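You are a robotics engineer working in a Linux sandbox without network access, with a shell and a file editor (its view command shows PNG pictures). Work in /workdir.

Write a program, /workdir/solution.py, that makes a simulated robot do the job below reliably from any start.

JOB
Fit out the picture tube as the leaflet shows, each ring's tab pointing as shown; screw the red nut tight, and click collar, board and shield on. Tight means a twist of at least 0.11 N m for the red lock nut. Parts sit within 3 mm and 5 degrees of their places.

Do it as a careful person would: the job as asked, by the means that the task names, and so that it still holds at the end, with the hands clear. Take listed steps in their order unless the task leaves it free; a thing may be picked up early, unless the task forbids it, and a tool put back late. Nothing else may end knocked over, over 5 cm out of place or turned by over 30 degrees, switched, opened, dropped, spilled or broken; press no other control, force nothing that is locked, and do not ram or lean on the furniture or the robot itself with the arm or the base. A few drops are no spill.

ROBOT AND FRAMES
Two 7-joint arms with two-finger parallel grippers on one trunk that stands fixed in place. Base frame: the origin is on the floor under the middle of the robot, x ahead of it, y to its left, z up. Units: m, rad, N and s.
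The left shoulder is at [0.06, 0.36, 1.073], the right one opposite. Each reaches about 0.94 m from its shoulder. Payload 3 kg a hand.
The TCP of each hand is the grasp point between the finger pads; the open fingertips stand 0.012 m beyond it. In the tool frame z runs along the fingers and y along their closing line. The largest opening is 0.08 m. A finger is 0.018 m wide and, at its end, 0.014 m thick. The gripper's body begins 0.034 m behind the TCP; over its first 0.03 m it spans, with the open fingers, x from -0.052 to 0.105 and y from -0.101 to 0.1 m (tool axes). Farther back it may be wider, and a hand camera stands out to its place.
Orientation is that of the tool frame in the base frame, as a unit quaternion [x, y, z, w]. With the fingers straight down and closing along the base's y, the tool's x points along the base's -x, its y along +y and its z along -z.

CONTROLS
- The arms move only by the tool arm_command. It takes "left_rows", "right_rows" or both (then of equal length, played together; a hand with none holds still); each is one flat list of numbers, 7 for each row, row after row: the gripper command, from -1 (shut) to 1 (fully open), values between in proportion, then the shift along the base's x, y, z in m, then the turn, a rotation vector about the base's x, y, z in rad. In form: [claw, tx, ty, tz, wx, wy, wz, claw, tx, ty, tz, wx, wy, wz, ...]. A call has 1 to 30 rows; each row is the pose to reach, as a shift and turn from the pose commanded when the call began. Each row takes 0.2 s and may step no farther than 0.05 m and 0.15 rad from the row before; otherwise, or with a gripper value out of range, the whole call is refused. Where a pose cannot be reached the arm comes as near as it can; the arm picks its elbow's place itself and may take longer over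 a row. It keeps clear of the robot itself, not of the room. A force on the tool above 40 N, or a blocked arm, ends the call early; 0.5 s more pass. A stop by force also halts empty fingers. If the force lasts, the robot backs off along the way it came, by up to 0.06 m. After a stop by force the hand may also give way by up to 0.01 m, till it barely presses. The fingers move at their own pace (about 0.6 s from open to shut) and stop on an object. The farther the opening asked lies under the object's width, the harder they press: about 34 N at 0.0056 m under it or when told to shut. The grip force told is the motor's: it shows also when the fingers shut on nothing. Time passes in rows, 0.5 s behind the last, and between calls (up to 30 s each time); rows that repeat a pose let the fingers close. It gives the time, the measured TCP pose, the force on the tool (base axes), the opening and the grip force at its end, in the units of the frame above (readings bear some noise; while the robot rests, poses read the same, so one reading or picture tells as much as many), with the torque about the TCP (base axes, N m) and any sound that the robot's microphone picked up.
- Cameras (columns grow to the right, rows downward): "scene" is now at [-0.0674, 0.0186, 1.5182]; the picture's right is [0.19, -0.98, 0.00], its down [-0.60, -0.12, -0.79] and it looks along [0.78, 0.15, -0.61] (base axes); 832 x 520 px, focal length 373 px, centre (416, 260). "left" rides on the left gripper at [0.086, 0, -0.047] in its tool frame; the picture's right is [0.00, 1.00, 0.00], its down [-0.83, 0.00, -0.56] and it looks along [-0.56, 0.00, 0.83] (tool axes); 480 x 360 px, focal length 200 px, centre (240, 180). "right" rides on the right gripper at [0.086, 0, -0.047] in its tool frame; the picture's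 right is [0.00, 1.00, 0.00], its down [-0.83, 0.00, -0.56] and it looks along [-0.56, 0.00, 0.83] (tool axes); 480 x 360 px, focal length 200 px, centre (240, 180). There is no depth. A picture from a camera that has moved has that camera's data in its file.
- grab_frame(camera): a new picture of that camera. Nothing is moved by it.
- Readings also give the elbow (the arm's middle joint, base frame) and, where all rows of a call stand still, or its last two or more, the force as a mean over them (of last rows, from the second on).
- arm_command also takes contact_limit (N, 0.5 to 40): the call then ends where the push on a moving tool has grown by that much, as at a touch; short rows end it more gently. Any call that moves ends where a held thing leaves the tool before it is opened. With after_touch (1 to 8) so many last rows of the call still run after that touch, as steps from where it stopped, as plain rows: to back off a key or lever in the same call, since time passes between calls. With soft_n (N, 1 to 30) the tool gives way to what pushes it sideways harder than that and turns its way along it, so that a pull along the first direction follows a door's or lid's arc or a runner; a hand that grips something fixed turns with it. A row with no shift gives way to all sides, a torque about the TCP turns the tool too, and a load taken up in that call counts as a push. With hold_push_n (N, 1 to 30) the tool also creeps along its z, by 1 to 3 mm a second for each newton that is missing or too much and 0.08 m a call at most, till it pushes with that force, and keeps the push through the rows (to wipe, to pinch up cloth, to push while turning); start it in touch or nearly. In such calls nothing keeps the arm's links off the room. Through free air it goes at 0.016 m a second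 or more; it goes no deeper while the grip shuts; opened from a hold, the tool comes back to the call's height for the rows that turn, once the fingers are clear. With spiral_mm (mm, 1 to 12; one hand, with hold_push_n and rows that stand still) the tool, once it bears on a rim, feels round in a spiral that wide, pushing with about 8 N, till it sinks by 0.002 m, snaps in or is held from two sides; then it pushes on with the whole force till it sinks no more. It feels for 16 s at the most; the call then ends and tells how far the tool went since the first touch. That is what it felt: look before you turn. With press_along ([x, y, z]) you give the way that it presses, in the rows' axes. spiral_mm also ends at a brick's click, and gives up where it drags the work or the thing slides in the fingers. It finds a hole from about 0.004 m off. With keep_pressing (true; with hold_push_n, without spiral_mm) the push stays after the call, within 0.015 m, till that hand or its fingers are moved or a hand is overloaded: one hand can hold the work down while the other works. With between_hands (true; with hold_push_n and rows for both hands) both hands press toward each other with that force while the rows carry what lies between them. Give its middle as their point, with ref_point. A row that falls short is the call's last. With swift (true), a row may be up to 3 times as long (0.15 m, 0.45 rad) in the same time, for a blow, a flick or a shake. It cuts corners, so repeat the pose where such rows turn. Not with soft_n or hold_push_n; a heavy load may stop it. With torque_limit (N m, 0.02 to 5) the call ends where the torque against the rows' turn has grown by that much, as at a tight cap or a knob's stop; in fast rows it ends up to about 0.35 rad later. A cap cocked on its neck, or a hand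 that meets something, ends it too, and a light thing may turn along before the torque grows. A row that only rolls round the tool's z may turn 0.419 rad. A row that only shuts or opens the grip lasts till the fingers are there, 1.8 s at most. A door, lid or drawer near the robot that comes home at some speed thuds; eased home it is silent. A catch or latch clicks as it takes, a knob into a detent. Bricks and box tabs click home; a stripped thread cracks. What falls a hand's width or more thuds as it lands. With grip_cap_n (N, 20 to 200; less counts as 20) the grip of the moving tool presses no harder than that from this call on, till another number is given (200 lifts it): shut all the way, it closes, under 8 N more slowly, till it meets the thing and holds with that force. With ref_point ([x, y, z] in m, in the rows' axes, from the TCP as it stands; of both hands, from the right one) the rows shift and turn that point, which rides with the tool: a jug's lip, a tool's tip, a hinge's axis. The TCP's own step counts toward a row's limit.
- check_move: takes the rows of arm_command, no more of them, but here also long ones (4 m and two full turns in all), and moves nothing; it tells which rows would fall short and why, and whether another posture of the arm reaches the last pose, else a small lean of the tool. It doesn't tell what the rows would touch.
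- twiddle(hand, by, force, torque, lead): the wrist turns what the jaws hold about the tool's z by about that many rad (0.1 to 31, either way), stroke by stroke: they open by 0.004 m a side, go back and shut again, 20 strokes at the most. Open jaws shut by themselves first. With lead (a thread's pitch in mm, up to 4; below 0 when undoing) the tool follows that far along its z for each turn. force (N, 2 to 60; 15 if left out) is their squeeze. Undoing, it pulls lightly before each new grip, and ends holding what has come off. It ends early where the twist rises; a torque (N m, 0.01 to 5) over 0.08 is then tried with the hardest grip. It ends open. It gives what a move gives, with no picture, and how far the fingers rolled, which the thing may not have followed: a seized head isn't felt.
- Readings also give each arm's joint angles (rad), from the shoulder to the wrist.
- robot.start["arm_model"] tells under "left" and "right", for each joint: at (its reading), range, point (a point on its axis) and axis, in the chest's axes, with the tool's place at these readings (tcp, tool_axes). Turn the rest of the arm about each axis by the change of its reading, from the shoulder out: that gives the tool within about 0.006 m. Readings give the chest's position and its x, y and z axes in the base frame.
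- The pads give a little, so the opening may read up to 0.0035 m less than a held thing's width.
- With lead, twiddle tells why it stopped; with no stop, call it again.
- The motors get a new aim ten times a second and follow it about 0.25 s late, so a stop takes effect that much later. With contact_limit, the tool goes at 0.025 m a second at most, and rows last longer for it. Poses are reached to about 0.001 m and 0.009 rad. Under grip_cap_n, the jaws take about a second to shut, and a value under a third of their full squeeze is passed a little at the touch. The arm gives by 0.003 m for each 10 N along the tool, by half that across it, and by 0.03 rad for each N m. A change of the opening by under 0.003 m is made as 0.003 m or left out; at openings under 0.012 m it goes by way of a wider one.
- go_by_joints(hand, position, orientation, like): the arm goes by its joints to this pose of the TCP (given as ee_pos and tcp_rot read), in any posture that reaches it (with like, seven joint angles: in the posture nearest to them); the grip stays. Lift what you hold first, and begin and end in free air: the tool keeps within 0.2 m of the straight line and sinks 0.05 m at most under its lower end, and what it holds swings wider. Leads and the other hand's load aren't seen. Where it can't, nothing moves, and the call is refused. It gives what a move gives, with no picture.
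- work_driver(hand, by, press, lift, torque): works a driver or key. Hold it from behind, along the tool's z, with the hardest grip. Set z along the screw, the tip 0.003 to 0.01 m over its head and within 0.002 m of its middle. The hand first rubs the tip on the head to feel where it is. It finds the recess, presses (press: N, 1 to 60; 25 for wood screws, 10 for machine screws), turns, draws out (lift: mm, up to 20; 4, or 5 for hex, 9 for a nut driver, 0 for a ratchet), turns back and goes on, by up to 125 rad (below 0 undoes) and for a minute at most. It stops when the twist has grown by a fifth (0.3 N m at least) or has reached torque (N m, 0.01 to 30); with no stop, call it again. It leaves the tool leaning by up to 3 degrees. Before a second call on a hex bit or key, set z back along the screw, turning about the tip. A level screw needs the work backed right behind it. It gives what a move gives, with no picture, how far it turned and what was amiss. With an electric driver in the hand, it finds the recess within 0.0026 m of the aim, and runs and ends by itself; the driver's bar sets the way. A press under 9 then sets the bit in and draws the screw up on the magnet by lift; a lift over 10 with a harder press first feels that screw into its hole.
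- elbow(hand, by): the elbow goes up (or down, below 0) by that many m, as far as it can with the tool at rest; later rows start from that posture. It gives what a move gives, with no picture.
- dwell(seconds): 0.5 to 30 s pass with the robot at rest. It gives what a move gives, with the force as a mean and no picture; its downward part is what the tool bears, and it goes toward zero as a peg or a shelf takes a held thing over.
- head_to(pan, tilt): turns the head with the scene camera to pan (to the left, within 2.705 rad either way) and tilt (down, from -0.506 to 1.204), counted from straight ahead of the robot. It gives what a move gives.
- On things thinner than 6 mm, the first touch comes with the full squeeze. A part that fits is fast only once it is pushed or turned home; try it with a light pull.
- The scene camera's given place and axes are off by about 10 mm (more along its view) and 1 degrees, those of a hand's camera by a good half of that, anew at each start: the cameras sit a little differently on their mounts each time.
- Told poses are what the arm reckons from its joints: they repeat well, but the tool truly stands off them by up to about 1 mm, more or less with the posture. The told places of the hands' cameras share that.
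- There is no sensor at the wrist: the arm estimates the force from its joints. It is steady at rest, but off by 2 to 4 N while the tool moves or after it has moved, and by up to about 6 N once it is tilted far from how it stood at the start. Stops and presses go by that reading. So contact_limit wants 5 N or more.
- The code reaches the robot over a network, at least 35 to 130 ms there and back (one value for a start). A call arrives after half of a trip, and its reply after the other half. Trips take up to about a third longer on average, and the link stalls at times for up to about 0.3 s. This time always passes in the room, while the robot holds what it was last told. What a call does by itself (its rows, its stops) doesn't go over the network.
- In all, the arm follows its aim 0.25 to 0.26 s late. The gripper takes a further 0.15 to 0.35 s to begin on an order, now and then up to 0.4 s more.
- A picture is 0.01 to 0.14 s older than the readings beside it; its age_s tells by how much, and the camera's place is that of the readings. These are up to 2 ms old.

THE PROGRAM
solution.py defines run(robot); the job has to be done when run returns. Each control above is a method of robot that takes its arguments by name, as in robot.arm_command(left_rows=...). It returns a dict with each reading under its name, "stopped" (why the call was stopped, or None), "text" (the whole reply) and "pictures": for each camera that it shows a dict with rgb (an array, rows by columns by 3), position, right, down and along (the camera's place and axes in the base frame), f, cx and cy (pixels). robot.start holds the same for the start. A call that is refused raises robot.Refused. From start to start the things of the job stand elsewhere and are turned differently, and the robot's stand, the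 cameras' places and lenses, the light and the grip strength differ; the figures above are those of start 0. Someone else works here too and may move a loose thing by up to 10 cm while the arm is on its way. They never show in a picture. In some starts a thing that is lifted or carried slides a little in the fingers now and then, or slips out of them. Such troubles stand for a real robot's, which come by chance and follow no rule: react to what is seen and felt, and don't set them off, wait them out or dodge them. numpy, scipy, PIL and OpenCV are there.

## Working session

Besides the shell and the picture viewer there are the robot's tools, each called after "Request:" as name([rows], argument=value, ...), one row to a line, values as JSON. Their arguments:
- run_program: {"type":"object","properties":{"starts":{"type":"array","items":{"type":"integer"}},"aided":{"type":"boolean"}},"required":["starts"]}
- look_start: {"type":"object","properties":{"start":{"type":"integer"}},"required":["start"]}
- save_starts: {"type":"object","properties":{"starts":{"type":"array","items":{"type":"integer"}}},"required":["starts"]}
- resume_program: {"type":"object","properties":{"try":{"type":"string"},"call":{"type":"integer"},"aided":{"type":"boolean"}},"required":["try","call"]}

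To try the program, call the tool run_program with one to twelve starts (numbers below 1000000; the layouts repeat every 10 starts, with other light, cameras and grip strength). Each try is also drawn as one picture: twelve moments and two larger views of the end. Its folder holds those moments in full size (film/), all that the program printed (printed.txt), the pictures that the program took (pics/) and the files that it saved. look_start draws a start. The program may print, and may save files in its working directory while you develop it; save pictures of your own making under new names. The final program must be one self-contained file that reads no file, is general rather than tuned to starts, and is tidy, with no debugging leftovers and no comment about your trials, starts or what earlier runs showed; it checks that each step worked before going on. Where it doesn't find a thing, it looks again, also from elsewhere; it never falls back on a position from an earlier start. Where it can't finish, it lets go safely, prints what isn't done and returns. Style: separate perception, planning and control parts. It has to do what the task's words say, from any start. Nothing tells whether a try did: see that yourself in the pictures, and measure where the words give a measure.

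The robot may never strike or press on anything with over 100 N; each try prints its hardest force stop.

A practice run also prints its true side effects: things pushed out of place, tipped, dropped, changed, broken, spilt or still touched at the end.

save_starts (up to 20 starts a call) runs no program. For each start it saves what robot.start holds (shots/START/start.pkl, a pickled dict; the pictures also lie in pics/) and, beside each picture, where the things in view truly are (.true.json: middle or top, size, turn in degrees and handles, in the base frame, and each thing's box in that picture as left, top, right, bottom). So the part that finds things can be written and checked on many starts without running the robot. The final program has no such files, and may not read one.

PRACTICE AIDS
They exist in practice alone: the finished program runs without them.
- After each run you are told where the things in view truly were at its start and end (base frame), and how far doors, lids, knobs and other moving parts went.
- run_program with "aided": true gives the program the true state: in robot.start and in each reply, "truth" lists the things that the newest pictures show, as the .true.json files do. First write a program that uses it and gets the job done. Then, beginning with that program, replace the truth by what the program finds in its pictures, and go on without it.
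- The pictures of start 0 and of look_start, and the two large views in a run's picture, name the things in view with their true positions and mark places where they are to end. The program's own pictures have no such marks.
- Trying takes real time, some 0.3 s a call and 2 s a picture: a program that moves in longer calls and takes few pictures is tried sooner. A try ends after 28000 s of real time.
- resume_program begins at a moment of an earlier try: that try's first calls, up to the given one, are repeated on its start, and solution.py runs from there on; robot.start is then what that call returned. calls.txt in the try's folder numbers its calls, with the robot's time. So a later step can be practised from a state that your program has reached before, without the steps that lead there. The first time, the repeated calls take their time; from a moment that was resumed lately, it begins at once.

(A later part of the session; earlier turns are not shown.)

```bash
cd /workdir; cat src/52_grasps.py src/54_planner.py
```

```text
class Grasp:
    """A way to hold a part.

    The pads meet it at `site`, `depth` beyond the tool point (both in mm), the camera lies
    opposite to the bearing `yaw`, and the hand leans by `lean` about the closing line.
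    In the part's frame, `approach` is the tool's pose before the fingers shut, `tool` that after.
    """

    def __init__(self, site, yaw, lean, depth, width, cost=0.0, skew=0.0):
        self.site, self.yaw, self.lean, self.width = np.array(site) * MM, yaw * DEG, lean * DEG, width * MM
        self.tool, self.approach = (tool_pose(self.site, self.yaw + turn, (0, self.lean)) @ pose((0, 0, -depth * MM))
                                    for turn in (0, skew * DEG))
        self.opening = 80 * MM if skew else min(self.width + 14 * MM, 80 * MM)
        self.cost = cost + (lean / 25) ** 2


def round_grasps(kind, height, depths, width, leans):
    """Grasps from all sides but that of a tab; the first of the depths is the best."""
    yaws = [yaw for yaw in range(0, 360, 15) if kind not in RINGS or abs(wrap(yaw, 180)) <= 45]
    return [Grasp((0, 0, height), yaw, lean, depth, width, 0.5 * rank)
            for yaw in yaws for lean in leans for rank, depth in enumerate(depths)]


def flat_grasps(height, depths, sizes, offsets, leans, skews=(0,)):
    """Grasps across either side of a rectangle, at its middle or off it.

    A skewed grasp turns the part square as the fingers shut.
    """
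    grasps = []
    for yaw, offset, skew in itertools.product((0, 90, 180, 270), offsets, skews):
        length, width = np.roll(sizes, yaw // 90)
        site = apply(upright(UP * height, yaw * DEG), np.array([offset, 0, 0]))
        cost = abs(offset) / 15 + abs(skew) / 10 + 0.3 * (length < width)
        if width / np.cos(skew * DEG) + 18 * np.tan(abs(skew) * DEG) < 73:
            grasps += [Grasp(site, yaw, lean, depth, width, cost + 0.5 * rank, skew)
                       for lean in leans for rank, depth in enumerate(depths)]
    return grasps


def coil_grasps():
    """Grasps across the wire, off the middle of a side so that the palm passes the neck."""
    sides = [(side + sign * offset, cost) for side, offsets, cost in
             ((0, (30, 36), 0), (180, (30, 36), 0), (90, (25,), 1.5), (270, (25,), 1.5)) for offset in offsets for sign in (-1, 1)]
    bearings, costs = np.transpose(sides)
    return [Grasp(point / MM, np.arctan2(way[1], way[0]) / DEG + flip, 0, 7.8, 10, cost)
            for point, way, cost in zip(*COIL.shape[0].line(bearings * DEG), costs) for flip in (0, 180)]


@functools.lru_cache(maxsize=None)
def grasps_for(kind, fitting):
    """The grasps with which a kind of part can be fitted, or else those that can shift it."""
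    steep = (0, -15, 15, -25, 25, -35, 35, -42, 42, -49, 49)
    slight = (0, -10, 10, -18, 18, -25, 25, -32, 32)
    if kind is COIL:
        return coil_grasps()
    if kind is YOKE and fitting:
        grasps = round_grasps(kind, 70, (7, 10.5), 28.6, (0, -10, 10))
        return [grasp for grasp in grasps if abs(wrap(grasp.yaw - np.pi)) < 50 * DEG]
    if kind is YOKE:
        return round_grasps(kind, 66, (4,), 28.6, steep)
    if kind is BOARD and fitting:
        return flat_grasps(13.75, (3, 6), (66, 56), (0,), (0,))
    if kind is BOARD:
        return flat_grasps(13.75, (3, 6), (66, 56), (0, -12, 12, -20, 20), steep, (0, -12, 12, -24, 24))
    if kind is SHIELD:
        return flat_grasps(9, (6, 8.5), (27.6, 37.6), (0,), (0,) if fitting else slight)
    if kind is COLLAR:
        return round_grasps(kind, 4.5, (9, 10.5), 31.4, slight[:5] if fitting else slight)
    if kind is NUT:
        return round_grasps(kind, 4.5, (7, 9), 39.4, slight)
    return round_grasps(kind, 2.1, (9.4, 10.6), 2 * kind.shape[0].radii[0] / MM, slight)


PINCH_OPENING = 40 * MM


def fingertips(gap):
    """The corners of the fingertips in the tool frame."""
    return np.array([(x, side * (gap / 2 + y), FINGERTIP)
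                     for x in (-9 * MM, 9 * MM) for y in (0, 14 * MM) for side in (-1, 1)])


def squared(grip, grasp, kind):
    """A part's pose in the tool frame as the shut fingers leave it: centred, and flat against the pads."""
    wanted = inverse(grasp.tool)
    site = apply(grip, grasp.site)
    if kind not in RINGS:
        grip = wanted
    return shifted(grip, site * [1, 0, 1] - apply(grip, grasp.site))


class Transfer:
    """A plan to take a part with an arm and a grasp, and to bring it to the pose `goal` (its seat if it `fits`)."""

    def __init__(self, arm, grasp, goal, fits, cost):
        self.arm, self.grasp, self.goal, self.fits, self.cost = arm, grasp, goal, fits, cost
        self.opening = grasp.opening

    def start(self, frame):
        return frame @ self.grasp.approach


def press_pose(yaw, lean):
    """The pose of the shut hand with the lowest part of its fingertips at the origin."""
    tool = tool_pose((0, 0, 0), yaw, lean)
    return tool @ pose((*np.sign(tool[2, :2].round(6)) * (8 * MM, 12 * MM), -FINGERTIP))


PRESSES = np.array([press_pose(yaw * DEG, np.array([side, lean]) * DEG) for yaw in range(0, 360, 10)
                    for lean in (0, -14, 14, -28, 28, 35, 42, 49) for side in (0, -8, 8, -16, 16, -24, 24)])


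class Drag:
    """A plan to slide a part along the table under the shut fingertips, which also `turn` on the way."""

    fits, opening = False, 14 * MM

    def __init__(self, arm, height, press, shift, turn, cost):
        self.arm, self.height, self.press, self.shift, self.turn, self.cost = arm, height, press, shift, turn, cost

    def start(self, frame):
        return self.tool(apply(frame, self.height * UP), 0)

    def tool(self, site, share):
        """The tool pose after a share of the way; the fingertips bear a little behind `site`, lest the part tip."""
        return upright(site + share * self.shift - 4 * MM * unit(self.shift), share * self.turn) @ self.press


def line(start, end, step=0.04, winding=0):
    """The rows from one tool pose to another; `winding` adds full turns to the shortest way round."""
    (yaw, lean), (end_yaw, end_lean) = yaw_and_lean(start), yaw_and_lean(end)
    shift, turn = end[:3, 3] - start[:3, 3], wrap(end_yaw - yaw) + 2 * np.pi * winding
    count = int(max(norm(shift) / step, np.hypot(1.05 * turn, norm(end_lean - lean)) / 0.14)) + 1
    return [tool_pose(start[:3, 3] + k * shift, yaw + k * turn, lean + k * (end_lean - lean))
            for k in np.arange(1, count + 1) / count]


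class Planner:
    """Chooses grasps, viewpoints and ways that keep the arms in reach and clear of the scene."""

    def __init__(self, scene, arms):
        self.scene, self.arms = scene, arms

    def clearances(self, centres, radii, without=None):
        """For each row of spheres, how far each sphere stays over the floor and from all else."""
        points = centres.reshape(-1, 3)
        over = (points[:, 2] - self.scene.floor(points)).reshape(centres.shape[:2]) - radii
        apart = self.scene.distance(points, without, np.tile(radii, len(centres)) + 0.03)
        return over, apart.reshape(centres.shape[:2]) - radii

    def rest_pose(self, arm):
        """Where an idle hand waits."""
        return tool_pose(np.r_[arm.chain.shoulder[:2] + (0.34, 0), self.scene.table.level + 0.33])

    def rate(self, arm, tools, gaps, without=None, lifts=(0.0, 0.05), costs=0.0, most=150):
        """The cost of each tool pose with the way up from it; infinite if out of reach or in collision.

        Only the `most` poses that are easiest to reach are looked at closely.
        """
        tools = np.asarray(tools)
        costs, gaps = np.array(np.broadcast_to(costs, len(tools))), np.broadcast_to(gaps, len(tools))
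        wrists = tools[:, :3, 3] - 0.2 * tools[:, :3, 2]
        costs[norm(wrists - arm.chain.shoulder) > 0.82] = np.inf
        for other in self.arms:
            costs[(norm(wrists[:, :2] - self.rest_pose(other)[:2, 3]) < 0.3) & (other is not arm)] = np.inf
        wanted = np.where(Chain.RADII > 0.02, 20 * MM, 7 * MM)
        for lift in lifts:
            chosen = np.flatnonzero(np.isfinite(costs))
            if len(chosen):
                joints, strain = arm.chain.solve(raised(tools[chosen], lift))
                costs[chosen] += strain / len(lifts)
                best = np.argsort(costs[chosen])[:most]
                costs[np.delete(chosen, best)] = np.inf
                chosen, joints = chosen[best], joints[best]
                over, apart = self.clearances(arm.chain.spheres(joints, gaps[chosen]), Chain.RADII, without)
                crowding = 3 * np.maximum(1 - apart / wanted, 0).max(1) ** 2
                clear = (apart.min(1) > 0.7 * MM) & ((over - 3 * MM * (Chain.RADII > 0)).min(1) > -0.3 * MM)
                costs[chosen] += np.where(clear, crowding, np.inf)
        return costs

    def resting(self, part):
        """A part's pose, lifted out of the floor if it was seen slightly too low."""
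        skin = apply(part.frame, part.kind.skin)
        return raised(part.frame, np.clip((self.scene.floor(skin) - skin[:, 2]).max(), 0, 4 * MM))

    def release_pose(self, kind, goal, grasp_tool):
        """The tool pose at which a part bound for its seat `goal` is let go."""
        tool = goal @ grasp_tool
        lowest = self.scene.tube.frame[2, 3] + (0.085 if kind is COIL else LOWEST_OVER_NECK)
        if kind is NUT:
            tool = raised(tool, self.scene.tube.frame[2, 3] + THREAD_START - goal[2, 3])
        return raised(tool, max(lowest - tool[2, 3], 0))

    def hover_height(self, kind, seat):
        """How far over its seat a part is lined up."""
        top = self.scene.tube.frame[2, 3] + self.scene.tube.kind.height
        return top - seat[2, 3] + {COIL: 0.055, YOKE: 0.02}.get(kind, 0.012)

    def _transfers(self, arm, part, goals, fitting, goal_costs=0.0):
        """The ways in which an arm can bring a part to one of the `goals`."""
        frame, grasps = self.resting(part), grasps_for(part.kind, fitting)
        costs = self.rate(arm, [frame @ grasp.approach for grasp in grasps], [grasp.opening for grasp in grasps],
                          part, costs=[grasp.cost + 2 * part.misses.count(grasp) for grasp in grasps], most=400)
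        best = [i for i in np.argsort(costs)[:60 if fitting else 14] if np.isfinite(costs[i])]
        pairs = list(itertools.product([grasps[i] for i in best], goals))
        if not pairs:
            return []
        costs = np.add.outer(costs[best] + 0.4 * arm.parked, np.broadcast_to(goal_costs, len(goals))).ravel()
        costs += [0.15 * abs(wrap(yaw_of(goal) - yaw_of(frame))) for _, goal in pairs]
        tools = [self.release_pose(part.kind, goal, grasp.tool) if fitting else goal @ grasp.tool for grasp, goal in pairs]
        lift = self.hover_height(part.kind, goals[0]) if fitting else 0.05
        lift -= tools[0][2, 3] - (goals[0] @ pairs[0][0].tool)[2, 3]
        gaps = [grasp.width + 6 * MM if fitting else grasp.opening for grasp, _ in pairs]
        costs = self.rate(arm, tools, gaps, part, (0.0, lift), costs, most=300)
        return [Transfer(arm, *pair, fitting, cost) for pair, cost in zip(pairs, costs) if np.isfinite(cost)]

    def fitting(self, part):
        """The best transfer of a part straight to its seat, or None."""
        turns = np.arange(0, 2 * np.pi - 0.01, part.kind.period or 20 * DEG)
        goals = [self.scene.seat_of(part) @ upright((0, 0, 0), turn) for turn in turns]
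        transfers = [transfer for arm in self.arms for transfer in self._transfers(arm, part, goals, True)]
        return min(transfers, key=lambda transfer: transfer.cost, default=None)

    def free_spots(self, arm, part):
        """Poses on the table or the ring board at which an arm may set a part down, and their costs."""
        table, radius = self.scene.table, part.kind.radius
        points = apply(table.frame, np.array(list(itertools.product(*(spread(-h, h, 0.01) for h in table.half), [0]))))
        points = points[(table.inset(points) > radius + 0.02) & (apply(inverse(table.frame), points)[:, 0] < 0.06 - radius)]
        points[:, 2] = self.scene.floor(points)
        rim = [self.scene.floor(points + (radius + 3 * MM) * heading(angle)) for angle in np.arange(8) * np.pi / 4]
        room = self.scene.distance(points + 6 * MM * UP, part) - radius
        fitter = min(self.arms, key=lambda other: norm(self.scene.tube.frame[:3, 3] - other.chain.shoulder))
        stretch, own = (norm(points[:, :2] - some.chain.shoulder[:2]) for some in (fitter, arm))
        costs = (2 * np.maximum(1 - room / 0.05, 0) ** 2 + 2 * norm(points - part.frame[:3, 3])
                 + 40 * np.maximum(stretch - 0.74, 0) + 10 * np.maximum(own - 0.76, 0))
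        costs[(np.abs(rim - points[:, 2]).max(0) > MM) | (room < 6 * MM) | (stretch > 0.79) | (own > 0.88)] = np.inf
        spots = []
        while len(spots) < 24 and np.isfinite(costs.min()):
            best = costs.argmin()
            spots.append((points[best] + MM * UP, costs[best]))
            costs[norm(points - points[best]) < 0.025] = np.inf
        turns = yaw_of(part.frame) + np.arange(12) * 30 * DEG
        return [upright(point, turn) for point, _ in spots for turn in turns], [cost for _, cost in spots for _ in turns]

    def shifting(self, part, sake=None):
        """The best transfer of a part to a free spot from where it can be fitted, or None.

        It may be shifted for the `sake` of another part, which then has to be free for fitting.
        """
        transfers = []
        for arm in self.arms:
            goals, costs = self.free_spots(arm, part)
            transfers += self._transfers(arm, part, goals, False, costs)
        frame, tried, found = part.frame, [], []
        for transfer in sorted(transfers, key=lambda transfer: transfer.cost):
            if len(tried) < (8 if found else 40) and not any(transfer.goal is goal for goal in tried):
                tried.append(transfer.goal)
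                part.frame = transfer.goal
                sequel = self.fitting(sake or part)
                if sequel:
                    found.append((transfer.cost + sequel.cost, len(found), transfer))
        part.frame = frame
        return min(found)[2] if found else None

    def awkwardness(self, part, points):
        """How hard a part would be to take at these points of the table: far off, or hemmed in."""
        stretch = np.min([norm(points[:, :2] - arm.chain.shoulder[:2]) for arm in self.arms], 0)
        room = self.scene.distance(points + 0.055 * UP, part, 0.2)
        return 30 * np.maximum(stretch - 0.74, 0) + 8 * np.maximum(1 - room / 0.13, 0) ** 2

    def dragging(self, part):
        """A Drag that brings a flat part to an easier place, or None."""
        if part.kind not in FLAT_TOPS:
            return None
        foot = np.r_[part.frame[:2, 3], self.scene.table.level]
        shifts = np.array([length * heading(bearing * DEG)
                           for length in (0.02, 0.035, 0.05, 0.07, 0.1, 0.13) for bearing in range(0, 360, 12)])
        track = foot + np.multiply.outer(np.linspace(0, 1, 9), shifts)
        room = self.scene.distance(track.reshape(-1, 3) + 8 * MM * UP, part).reshape(track.shape[:2])
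        gain = self.awkwardness(part, foot[None]) - self.awkwardness(part, track[-1])
        useful = (gain > 0.3) & (room.min(0) > min(0.9 * part.kind.radius, room[0, 0] - 2 * MM))
        useful &= self.scene.table.inset(track[-1]) > part.kind.radius
        site, found = apply(self.resting(part), UP * FLAT_TOPS[part.kind]), []
        for arm in self.arms:
            starts = self.rate(arm, shifted(PRESSES, site), 0.0, part, (0.0, 0.04), most=700)
            drags = [Drag(arm, FLAT_TOPS[part.kind], PRESSES[i], shifts[j], turn * DEG, starts[i] - 2 * gain[j] + abs(turn) / 60)
                     for i in np.argsort(starts)[:6] if np.isfinite(starts[i])
                     for j in np.flatnonzero(useful) for turn in (0, -20, 20, -40, 40)]
            for share in (1.0, 0.5, 0.25, 0.75):
                if drags:
                    costs = self.rate(arm, [drag.tool(site, share) for drag in drags], 0.0, part, (0.0,), most=3000)
                    for drag, cost in zip(drags, costs):
                        drag.cost += cost / 2
                    drags = [drag for drag in drags if np.isfinite(drag.cost)]
            found += drags
        return min(found, key=lambda drag: drag.cost, default=None)

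    def next_move(self, part):
        """The plan that brings a part to its seat, or else nearer to being fitted; None if there is none."""
        plan = self.fitting(part) or self.shifting(part)
        if plan is None or not plan.fits and plan.cost > 6:
            return self.dragging(part) or plan
        return plan

    def still_good(self, part, plan):
        """Whether a plan can be carried out with the part where it is now known to lie."""
        gap = 0.0 if isinstance(plan, Drag) else plan.opening
        return self.rate(plan.arm, [plan.start(self.resting(part))], gap, part, (0.0, 0.04))[0] < max(plan.cost, 3) + 1

    def spot_for_load(self, arm):
        """A free pose on the table for the part that an arm holds, or else the one that it came from."""
        goals, costs = self.free_spots(arm, arm.load)
        if goals:
            tools = np.array(goals) @ inverse(arm.grip)
            costs = self.rate(arm, tools, arm.gap + 12 * MM, arm.load, (2 * MM, 0.04), costs)
            if np.isfinite(costs.min()):
                return goals[costs.argmin()]
        return arm.taken_at @ arm.grip

    def feasible(self, arm, tool):
        """Whether an arm can bring what it holds to a tool pose, if only just."""
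        joints, strain = arm.chain.solve(tool[None])
        apart = self.clearances(arm.chain.spheres(joints, arm.gap), Chain.RADII, arm.load)[1]
        return np.isfinite(strain[0]) and apart.min() > -3 * MM

    @staticmethod
    def carried(part, grip):
        """The grip to reckon with in placing a part: the coil is left to droop, as it levels out on landing."""
        if part.kind is not COIL:
            return grip
        level = pose(turn=(0, np.pi, 0))
        site = apply(inverse(grip), 7.8 * MM * UP)
        return level @ upright(-7.8 * MM * UP, yaw_of(level @ grip)) @ pose(-site)

    def wrench(self, nut):
        """The arm and the upright tool pose with which the nut is turned."""
        point = apply(self.scene.tube.frame, UP * (LOWEST_OVER_NECK + 4 * MM))
        arm = min(self.arms, key=lambda arm: norm(point - arm.chain.shoulder))
        tools = np.array([tool_pose(point, yaw * DEG) for yaw in range(0, 360, 15)])
        roll = arm.chain.solve(tools)[0][:, 6] - (arm.chain.low[6] + arm.chain.high[6]) / 2
        costs = self.rate(arm, tools, 52 * MM, nut, costs=np.abs(roll))
        if np.isinf(costs.min()):
            raise Failed("no hand gets round the nut")
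        return arm, tools[costs.argmin()]

    def pinch(self, ring, frame):
        """The arm and the tool pose whose fingers, in shutting, sweep a ring's tab to where `frame` has it."""
        grasps = [Grasp((32, 0, 2.1), yaw, lean, 9.4, 9.5) for yaw in (0, 180) for lean in range(-40, 41, 8)]
        options = []
        for arm in self.arms:
            costs = self.rate(arm, [frame @ grasp.tool for grasp in grasps], PINCH_OPENING, ring,
                              costs=[grasp.cost + 0.4 * arm.parked for grasp in grasps])
            options.append((costs.min(), arm, frame @ grasps[costs.argmin()].tool))
        cost, arm, tool = min(options, key=lambda option: option[0])
        if np.isinf(cost):
            raise Failed(f"no hand gets at the tab of the {ring.kind.name}")
        return arm, tool

    def glances(self, arm, part, target, gap):
        """The poses from which a part is looked at on the way to a tool pose; the last lies right over that."""
        options = list(itertools.product((-35, 35, -20, 20, 0), (0.085, 0.06)))
        tools = [nudged(target, np.r_[UP * height, UP * turn * DEG]) for turn, height in options]
        costs = self.rate(arm, tools, gap, None, (0.0,), [-abs(turn) / 35 - 10 * height for turn, height in options])
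        return [tools[costs.argmin()]] * bool(np.isfinite(costs.min())) + [raised(target, 0.04)]

    def viewpoint(self, arm, point, distance, bearing, pitch):
        """A tool pose from which the camera sees a point, as near as may be to the wish.

        The camera is to look along `bearing`, `pitch` away from straight down.
        """
        camera = arm.mount
        changes = np.array(list(itertools.product(np.arange(-6, 6) * 30, (-10, 0, 12, 24), (1, 1.2, 1.45, 1.75))))
        tools = []
        for turn, flatter, farther in changes:
            tool = tool_pose(point, bearing + turn * DEG, (0, np.arccos(camera[2, 2]) - pitch - flatter * DEG))
            tools.append(tool @ pose(-camera[:3, 3] - distance * farther * camera[:3, 2]))
        costs = np.abs(changes[:, 0]) / 40 + np.abs(changes[:, 1]) / 25 + 3 * (changes[:, 2] - 1)
        costs = self.rate(arm, tools, arm.gap, arm.load, (-0.015, 0.02), costs, most=200)
        return tools[costs.argmin()] if np.isfinite(costs.min()) else None

    def _load_points(self, arm):
        """Points of the held part in the tool frame, also as they would hang if it drooped."""
        if arm.load is None:
            return np.zeros((0, 3))
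        skin = arm.load.kind.skin
        points = apply(arm.grip, skin[::len(skin) // 50 + 1])
        return np.r_[points, points + np.outer(0.25 * norm(points[:, :2]), UP)]

    def _way_cost(self, arm, tools):
        """The cost of a way (the first pose is its start); infinite if it is blocked."""
        tools = np.array(tools)
        joints, strain = arm.chain.solve(tools)
        stretch = norm(tools[:3, :3, 3] - 0.2 * tools[:3, :3, 2] - arm.chain.shoulder)
        strain[:3] = np.where(np.isinf(strain[:3]) & (stretch <= max(stretch[0], 0.7)), 0, strain[:3])
        if np.isinf(strain).any() or np.abs(np.diff(joints, axis=0)).max() > 0.7:
            return np.inf
        load = self._load_points(arm)
        centres = np.concatenate([arm.chain.spheres(joints, max(arm.gap, arm.opening)),
                                  load @ tools[:, :3, :3].transpose(0, 2, 1) + tools[:, None, :3, 3]], 1)
        radii = np.r_[Chain.RADII, np.zeros(len(load))]
        clear = np.minimum(*self.clearances(centres, radii, arm.load)).min(1)
        for other in self.arms:
            if other is not arm:
                theirs = other.chain.spheres(other.joints[None], other.gap)[0]
                apart = norm(centres[:, radii > 0.01, None] - theirs[Chain.RADII > 0.01]) - Chain.RADII[Chain.RADII > 0.01]
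                clear = np.minimum(clear, (apart.min(2) - radii[radii > 0.01]).min(1) - 0.02)
        steps = np.arange(len(clear))
        ends = np.minimum(clear[0] + 4 * MM * steps, clear[-1] + 4 * MM * steps[::-1])
        if (clear < np.minimum(12 * MM, ends - 6 * MM)).any():
            return np.inf
        cost = len(tools) + 12 * (np.maximum(1 - clear / 0.03, 0) ** 2).sum() + 0.5 * strain.sum()
        if arm.load is not None:  # what may slip is carried over the table, well within its edges
            cost += 60 * np.maximum(0.1 - self.scene.table.inset((tools @ arm.grip)[:, :3, 3]), 0).sum()
        return cost

    def _detour(self, arm, tool, height, pull, side=0.0, rise=1.0, lean=1.0):
        """Two stops that lead away from a tool pose.

        The first lies the share `rise` of the way up to `height` over the table.  The second lies at
        that height, drawn in toward the shoulder and to the `side`, with that share of the lean.
        """
        climb = max(self.scene.table.level + height - tool[2, 3], 0)
        inward = unit((arm.chain.shoulder - tool[:3, 3]) * [1, 1, 0])
        tools = shifted(np.tile(raised(tool, rise * climb), (10, 1, 1)), np.outer(np.arange(10) * 0.02, inward))
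        first = tools[np.argmin(arm.chain.solve(tools)[1] + 0.3 * np.arange(10))]
        position = first[:3, 3] + (1 - rise) * climb * UP + pull * inward + side * np.cross(UP, inward)
        yaw, tilt = yaw_and_lean(tool)
        return [first, tool_pose(position, yaw, lean * tilt)]

    def way(self, arm, goal):
        """Rows that take an arm from where it is to a tool pose through free air."""
        start = arm.aim
        joints = arm.chain.solve(np.array([start, goal]))[0]
        turn = wrap(yaw_and_lean(goal)[0] - yaw_and_lean(start)[0])
        winding = round((np.diff(joints[:, 0] - joints[:, 6])[0] * arm.chain.axes[0, 2] - turn) / (2 * np.pi))
        plain = [[option] * 2 for option in itertools.product((0.0, 0.12, 0.2, 0.27, 0.33, 0.39), (0.0, 0.1))]
        random = np.random.default_rng(0).uniform((0.1, -0.03, -0.12, 0, 0), (0.42, 0.2, 0.12, 1, 1), (400, 2, 5))
        best, best_cost = None, np.inf
        for number, (leave, arrive) in enumerate([*plain, *random]):
            if best and number % 40 == len(plain) and best_cost < len(best) + 0.2 * number + 12:
                break
            stops = [start, *self._detour(arm, start, *leave), *self._detour(arm, goal, *arrive)[::-1], goal]
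            rows = [row for leg, (first, second) in enumerate(zip(stops, stops[1:]))
                    if leg == 2 or norm(step_between(first, second)) > 1e-6
                    for row in line(first, second, winding=winding * (leg == 2))]
            cost = self._way_cost(arm, [start, *rows]) if len(rows) < best_cost else np.inf
            if cost < best_cost:
                best, best_cost = rows, cost
        if best is None:
            raise Failed(f"the {arm.hand} arm has no free way")
        return best
```

```bash
cd /workdir; cat src/60_control.py dbg.py lg.py off.py ed.py
```

```text
# ======================================================================================
# Control
# ======================================================================================

class Link:
    """The line to the robot; it keeps the latest readings and counts the clicks that were heard."""

    def __init__(self, robot):
        self.robot, self.readings, self.clicks = robot, robot.start, 0

    def call(self, control, **arguments):
        try:
            reply = getattr(self.robot, control)(**arguments)
        except self.robot.Refused as refusal:
            raise Failed(f"{control} was refused: {refusal}") from refusal
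        if "left_ee_pos" in reply:
            self.readings = reply
        self.clicks += "heard: snap" in reply["text"]
        return reply


class Arm:
    """One arm with its hand and camera.

    `aim` is the pose that it was last told, `opening` the finger gap that it was last told,
    `load` the part that it holds, `grip` that part's pose in the tool frame, and `taken_at`
    the tool pose at which it took it.
    """

    GIVE = 0.62 * MM  # how far the aim lies beyond the tool for each newton of a push

    def __init__(self, link, hand):
        self.link, self.hand = link, hand
        start = link.readings
        chest = pose(start["chest position"], Rotation.from_matrix(np.transpose(start["chest axes"])).as_rotvec())
        self.chain = Chain(start["arm_model"][hand], chest)
        self.aim, self.opening = self.tool, self.gap
        self.mount = inverse(self.tool) @ camera_pose(start["pictures"][hand])
        self.load, self.grip, self.taken_at, self.parked = None, None, None, False

    def _read(self, name):
        return np.array(self.link.readings[f"{self.hand}_{name}"], float)

    @property
    def tool(self):
        return pose(self._read("ee_pos"), Rotation.from_quat(self._read("tcp_rot")).as_rotvec())

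    @property
    def joints(self):
        return self._read("joint angles")

    @property
    def gap(self):
        return float(self._read("finger_gap"))

    @property
    def force(self):
        return self._read("contact_force")

    def view(self, picture=None):
        if picture is None:
            picture = self.link.call("grab_frame", camera=self.hand)["pictures"][self.hand]
        return View(picture, self.hand, camera_pose(picture) @ inverse(self.mount), self.gap)

    def _send(self, steps, **options):
        """Plays rows, given as steps from the aim, and keeps the aim true to the arm."""
        claw = float(np.clip(self.opening / 0.04 - 1, -1, 1))
        rows = [float(number) for step in steps for number in (claw, *step)]
        reply = self.link.call("arm_command", **{f"{self.hand}_rows": rows}, **options)
        self.aim, self.parked = nudged(self.aim, steps[-1]), False
        off = step_between(self.aim, self.tool)
        if reply["stopped"] or norm(off[:3]) > 2 * MM:
            self.aim = nudged(self.aim, np.r_[off[:3], off[3:] * (1 if norm(off[3:]) > 0.02 else 0.2)])
        else:
            self.aim = nudged(self.aim, 0.15 * off)
        if self.load is not None and self.opening == 0 and ("thing left" in reply["text"] or self.gap < 3 * MM):
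            self.load.frame, self.load.lost = self.tool @ self.grip, True
            name, self.load = self.load.kind.name, None
            raise Failed(f"the {name} slipped out of the fingers")
        return reply

    def follow(self, tools, **options):
        """Goes through tool poses; returns the reason if it was stopped on the way."""
        tools = list(tools)
        while tools:
            steps, last = [], self.aim
            while tools and len(steps) < 30 and (not steps or norm(steps[-1][3:]) < 2.6):
                step = step_between(last, tools[0])
                excess = max(norm(step[:3]) / 0.048, norm(step[3:]) / 0.146)
                last = nudged(last, step / np.ceil(excess)) if excess > 1 else tools.pop(0)
                steps.append(step_between(self.aim, last))
            reply = self._send(steps, **options)
            off = step_between(last, self.tool)
            if reply["stopped"] or norm(off[:3]) > 0.012 or norm(off[3:]) > 0.08:
                return reply["stopped"] or "it fell short"
        return None

    def travel(self, tools):
        """Goes through tool poses in free air and comes to rest."""
        trouble = self.follow([*tools, tools[-1]])
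        if trouble:
            raise Failed(f"the {self.hand} arm did not get through ({trouble})")

    def move(self, tool, step=0.04):
        self.travel(line(self.aim, tool, step))

    def settle(self, tool):
        """Goes to a pose close by, as exactly as it can."""
        self.move(tool)
        for _ in range(2):
            off = step_between(self.tool, tool)
            if norm(off[:2]) < 0.3 * MM and norm(off[3:]) < 0.5 * DEG:
                break
            self._send([0.7 * off] * 2)

    def feel(self, shift, limit=6):
        """Goes slowly by `shift`; returns whether it stopped at a touch."""
        return self.follow(line(self.aim, shifted(self.aim, shift), 5 * MM), contact_limit=limit) is not None

    def set_fingers(self, opening):
        self.opening = opening
        self._send([np.zeros(6)] * 2)
        if opening > 0:
            self.load = None

    def press(self, force, tools=None, **options):
        """Pushes straight down for two seconds or while going through poses, then eases off."""
        steps = [step_between(self.aim, tool) for tool in tools] if tools else [np.zeros(6)] * 10
        if not self._send(steps, hold_push_n=force, press_along=[0, 0, -1], **options)["stopped"]:
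            self._send([np.r_[UP * self.GIVE * self.force[2] * share, 0, 0, 0] for share in (0.5, 0.9, 0.9)])

    def twist(self, angle, torque):
        """Screws on what lies between the jaws; returns whether the torque was met."""
        reply = self.link.call("twiddle", hand=self.hand, by=angle, force=15, torque=torque, lead=1.0)
        self.aim, self.opening = self.tool, self.gap
        return "rose to the torque" in reply["text"]

    def raise_elbow(self):
        """Brings the elbow back up, where the planner expects it, if it has swung aside."""
        upright_elbow = self.chain.forward(self.chain.solve(self.aim[None])[0])[1][0, 3]
        if upright_elbow[2] - self._read("elbow")[2] > 0.015:
            self.link.call("elbow", hand=self.hand, by=0.15)


# ---- development wrapper (never in the final file) ----
import pickle, time as _time, sys as _sys, traceback as _tb
np.set_printoptions(precision=1, suppress=True, linewidth=200)
_TN = {'tube': 'picture tube', 'coil': 'blue degaussing coil', 'yoke': 'deflection yoke', 'purple ring': 'purple magnet ring', 'green ring': 'green magnet ring', 'yellow ring': 'yellow magnet ring', 'spacer': 'white spacer', 'nut': 'red lock nut', 'collar': 'steel neck collar', 'board': 'brown neck board', 'shield': 'tin shield', 'ring board': 'ring board'}
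class _D: truth = []; n = 0; t = 0; calls = 0; log = None; job = None; depth = 0
def _log(*a):
    if _D.log is None: _D.log = open('log.txt', 'w')
    print('%4.0f c%-3d' % (_D.t, _D.calls) + ' ' * _D.depth, *a, file=_D.log, flush=True)
def _err(kind, frame):
    if frame is None: return 'None'
    T = [t for t in _D.truth or [] if t['name'] == _TN[kind.name]]
    s = '%s y%.0f t%.0f' % (np.round(frame[:3, 3] * 1000, 1).tolist(), yaw_of(frame) / DEG, tilt_of(frame) / DEG)
    if not T: return s
    lo, hi = kind.skin.min(0), kind.skin.max(0); m = (lo + hi) / 2
    if kind.name == 'yoke': m = np.array([0, 0, 0.035])
    if kind.name == 'tube': m = np.array([0, 0, 0.108])
    c = apply(frame, m); t = min(T, key=lambda t: norm(t['centre'] - c))
    return s + ' ERR %s yaw %.0f tilt %d' % ((c - t['centre']) * 1000, wrap(yaw_of(frame) - (t['yaw'] - 90) * DEG, kind.period) / DEG if kind.period else 0, t['tilt'])
_call = Link.call
def _c(self, control, **a):
    r = _call(self, control, **a); _D.calls += 1; _D.t = r.get('time', _D.t)
    if control == 'grab_frame': _D.truth = r.get('truth')
    else:
        h = a.get('hand') or ('left' if 'left_rows' in a else 'right')
        x = [l.split("joints allow a turn about the tool's z of: ")[0][:130] if 'joints allow' not in l or control != 'twiddle' else l[-130:] for l in r['text'].split('\n') if 'joints allow' not in l or control == 'twiddle']
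        x = [l[:130].replace('the force on the tool changed by as much as was asked', 'TOUCH').split('; the commanded')[0] for l in x if not l.startswith(('left_', 'right_', 'time', 'chest', 'head'))]
        o = {k: v for k, v in a.items() if not k.endswith('rows') and k not in ('press_along', 'hand')}
        if x or o: _log(' ', h[0], control[:7], o, np.round(np.array(r[h + '_ee_pos']) * 1000, 1).tolist(), 'F', r[h + '_contact_force'], 'gap', r[h + '_finger_gap'], 'J3', r[h + '_joint angles'][2], x)
    return r
Link.call = _c
_view = Arm.view
def _v(self, picture=None):
    v = _view(self, picture); _D.n += 1; v.n = _D.n
    pickle.dump((dict(rgb=v.rgb, f=v.focal, cx=240., cy=180., position=v.told[:3, 3], right=v.told[:3, 0], down=v.told[:3, 1], along=v.told[:3, 2]), v.hand, v.tool, v.gap, _D.truth), open('v%03d.pkl' % _D.n, 'wb'))
    return v
Arm.view = _v
def _state():
    j = _D.job; sc = j.scene
    return dict(mount=j.calibration.mount, tint=j.calibration.tint, table=(sc.table.frame, sc.table.half), frames=[None if t.frame is None else t.frame.copy() for t in [sc.tube, sc.tray, *sc.parts]], loose=[p in sc.loose for p in sc.parts], lost=[t.lost for t in [sc.tube, sc.tray, *sc.parts]])
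def _wrap(name, before, after):
    f = globals()[name]
    def g(*a, **k):
        b = before(*a, **k); st = _state(); t0 = _time.process_time(); _D.fits = []; r = f(*a, **k)
        pickle.dump((st, b), open('%s%03d.pkl' % (name, _D.n), 'wb'))
        _log(name, 'v%d' % _D.n, after(r, *a, **k), '|', ' '.join('%.2f/%.2f' % x for x in _D.fits[:8])); return r
    globals()[name] = g
_fit = Fit.__init__
def _fi(self, *a, **k): _fit(self, *a, **k); _D.fits.append((self.score, self.support))
Fit.__init__ = _fi; _D.fits = []
_ix = lambda p: _D.job.scene.parts.index(p)
_wrap('confirm', lambda sc, p, vs: (_ix(p), [v.n for v in vs], [v.n for v in p.views]), lambda r, sc, p, vs: '%s %s%s' % (p.kind.name, _err(p.kind, p.frame), ' LOST' * int(p.lost)))
_wrap('held_pose', lambda sc, p, g, v: (_ix(p), g, v.n), lambda r, sc, p, g, v: '%s %s d%s' % (p.kind.name, _err(p.kind, v.tool @ (g if r is None else r)), 'NONE' if r is None else step_between(g, r) / np.repeat([MM, DEG], 3)))
_wrap('track_tube', lambda sc, vs, sl, *a: ([v.n for v in vs], sl), lambda r, sc, *a: _err(sc.tube.kind, sc.tube.frame) + ' LOST' * int(sc.tube.lost))
_wrap('fitted_pose', lambda sc, p, g, vs: (_ix(p), g, [v.n for v in vs]), lambda r, sc, p, g, vs: '%s %s off%s' % (p.kind.name, _err(p.kind, r), '' if r is None else step_between(g, r) / np.repeat([MM, DEG], 3)))
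_wrap('find_things', lambda sc, th, vs, ar: ([v.n for v in vs], (ar.frame, ar.half), [t.kind.name for t in th]), lambda r, sc, th, vs, ar: '; '.join('%s %s' % (t.kind.name, 'LOST' if t.lost else np.round(t.frame[:3, 3] * 1000).astype(int).tolist()) for t in th))
def _step(name):
    f = getattr(Job, name)
    def g(self, *a):
        d = []
        for x in a:
            if isinstance(x, Part): d.append(x.kind.name)
            if isinstance(x, Transfer): d.append('%s yaw %.0f lean %.0f cost %.1f goal %s' % (x.arm.hand, x.grasp.yaw / DEG, x.grasp.lean / DEG, x.cost, np.round(x.goal[:3, 3], 3).tolist()))
            if isinstance(x, Drag): d.append('%s shift %s turn %.0f' % (x.arm.hand, x.shift * 1000, x.turn / DEG))
        if name != 'go': _log(name.upper(), *d)
        _D.depth += 1
        try: return f(self, *a)
        except Failed as e:
            if not hasattr(e, 'seen'): e.seen = 1; _log('FAILED', e); print('%.0f %s: %s' % (_D.t, name, str(e)[:110]))
            raise
        finally: _D.depth -= 1
    setattr(Job, name, g)
for _n in ('go', 'survey', 'find', 'gauge_tube', 'take', 'set_down', 'drag', 'line_up', 'put_on', 'tighten', 'attempt', 'recover', 'approach', 'turn_tab'):
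    if hasattr(Job, _n): _step(_n)
_init = Job.__init__
def _i(self, robot): _D.job = self; _init(self, robot); pickle.dump(robot.start, open('start.pkl', 'wb'))
Job.__init__ = _i
_sv = Job.survey
def _s(self):
    _sv(self); sc = self.scene
    pickle.dump(((sc.table.frame, sc.table.half), (sc.clutter.corner, np.float16(sc.clutter.grid)), [(b.frame, b.kind.shape[0].low, b.kind.shape[0].high) for b in sc.fixtures]), open('room.pkl', 'wb'))
Job.survey = _s
_run = run
def run(robot):
    t0 = _time.process_time()
    try: _run(robot)
    except Exception: print(_tb.format_exc()[-900:])
    print('cpu %.0f views %d loose %s' % (_time.process_time() - t0, _D.n, [p.kind.name for p in _D.job.scene.loose]))
"compact log: only notable lines. usage: lg.py run start [from-pattern] [-a]"
import sys,re,glob,numpy as np
run=int(sys.argv[1]); starts=sys.argv[2].split(',') if len(sys.argv)>2 and sys.argv[2]!='*' else [d.split('start')[1] for d in sorted(glob.glob('runs/%03d_start*'%run))]
pat=sys.argv[3] if len(sys.argv)>3 else ''; full='-a' in sys.argv; lim=int(sys.argv[-1]) if len(sys.argv)>4 and sys.argv[-1].isdigit() else 999
for s in starts:
    print('==',s); on=not pat; n=0
    for l in open('runs/%03d_start%s/log.txt'%(run,s)):
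        l=re.sub(r' +',' ',l.rstrip()); on=on or bool(re.search(pat,l))
        if not on: continue
        show=full or bool(re.search('FAILED|RECOVER|LOST|NONE|DRAG|SET_DOWN|FIND|spiral|snap|twiddle|held thing|leant|blocked|NOTE',l))
        m=re.search(r'ERR \[(.*?)\] yaw (\S+)',l)
        if m:
            e=np.array(m[1].split(),float); show|=np.abs(e).max()>2.2 or abs(float(m[2]))>2.5
        if show and n<lim:
            n+=1; l=l.replace("arm_com ","").replace("'contact_limit': 6","cl").replace("stopped in row","row").replace(" (right hand)","").replace(" (left hand)","")
            print(l[:300 if 'spiral' in l or 'twiddle' in l else 200])
"offline replay helpers"
import glob, pickle, numpy as np, lib
from lib import *
from tools import grid, save, up, overlay
np.set_printoptions(precision=3, suppress=True, linewidth=200)
def D(run,s): return glob.glob('/workdir/runs/%03d_start%d'%(run,s))[0]
def P(d,n): return pickle.load(open(f'{d}/{n}.pkl','rb'))
def V(d,n,st=None):
    p,h,tool,gap,truth=P(d,'v%03d'%n); v=View(p,h,tool,gap); v.truth=truth; v.n=n
    if st:
        c=Calibration(); c.mount=st['mount']; c.tint=st['tint']; c.correct(v)
    return v
class FakeRobot:
    class Refused(Exception): pass
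    def __init__(s,d): s.start=P(d,'start')
def job_at(d,st):
    j=Job(FakeRobot(d)); j.calibration.mount=st['mount']; j.calibration.tint=st['tint']
    sc=j.scene=Scene(Area(*st['table'])); j.planner=Planner(sc,j.arms)
    for t,f,l in zip([sc.tube,sc.tray,*sc.parts],st['frames'],st['lost']): t.frame,t.lost=f,l
    for p,l in zip(sc.parts,st['loose']):
        if not l: sc.mount(p)
    try:
        _,(corner,g),fx=P(d,'room'); c=Clutter.__new__(Clutter); c.corner,c.grid=corner,np.float64(g); sc.clutter=c
        sc.fixtures=[Body(Kind('leaflet',[Box(None,*np.c_[lo,hi]/MM)]),f) for f,lo,hi in fx]
    except FileNotFoundError: pass
    return j
def sub(p,*pairs):
    p='/workdir/'+(p if '.' in p else __import__('glob').glob('/workdir/src/'+p+'*')[0][9:]); s=open(p).read()
    for a,b in pairs:
        if isinstance(a,tuple): a=s[s.index(a[0]):s.index(a[1],s.index(a[0]))] if a[1] else s[s.index(a[0]):]
        assert s.count(a)==1,(p,a,s.count(a)); s=s.replace(a,b)
    open(p,'w').write(s)
```

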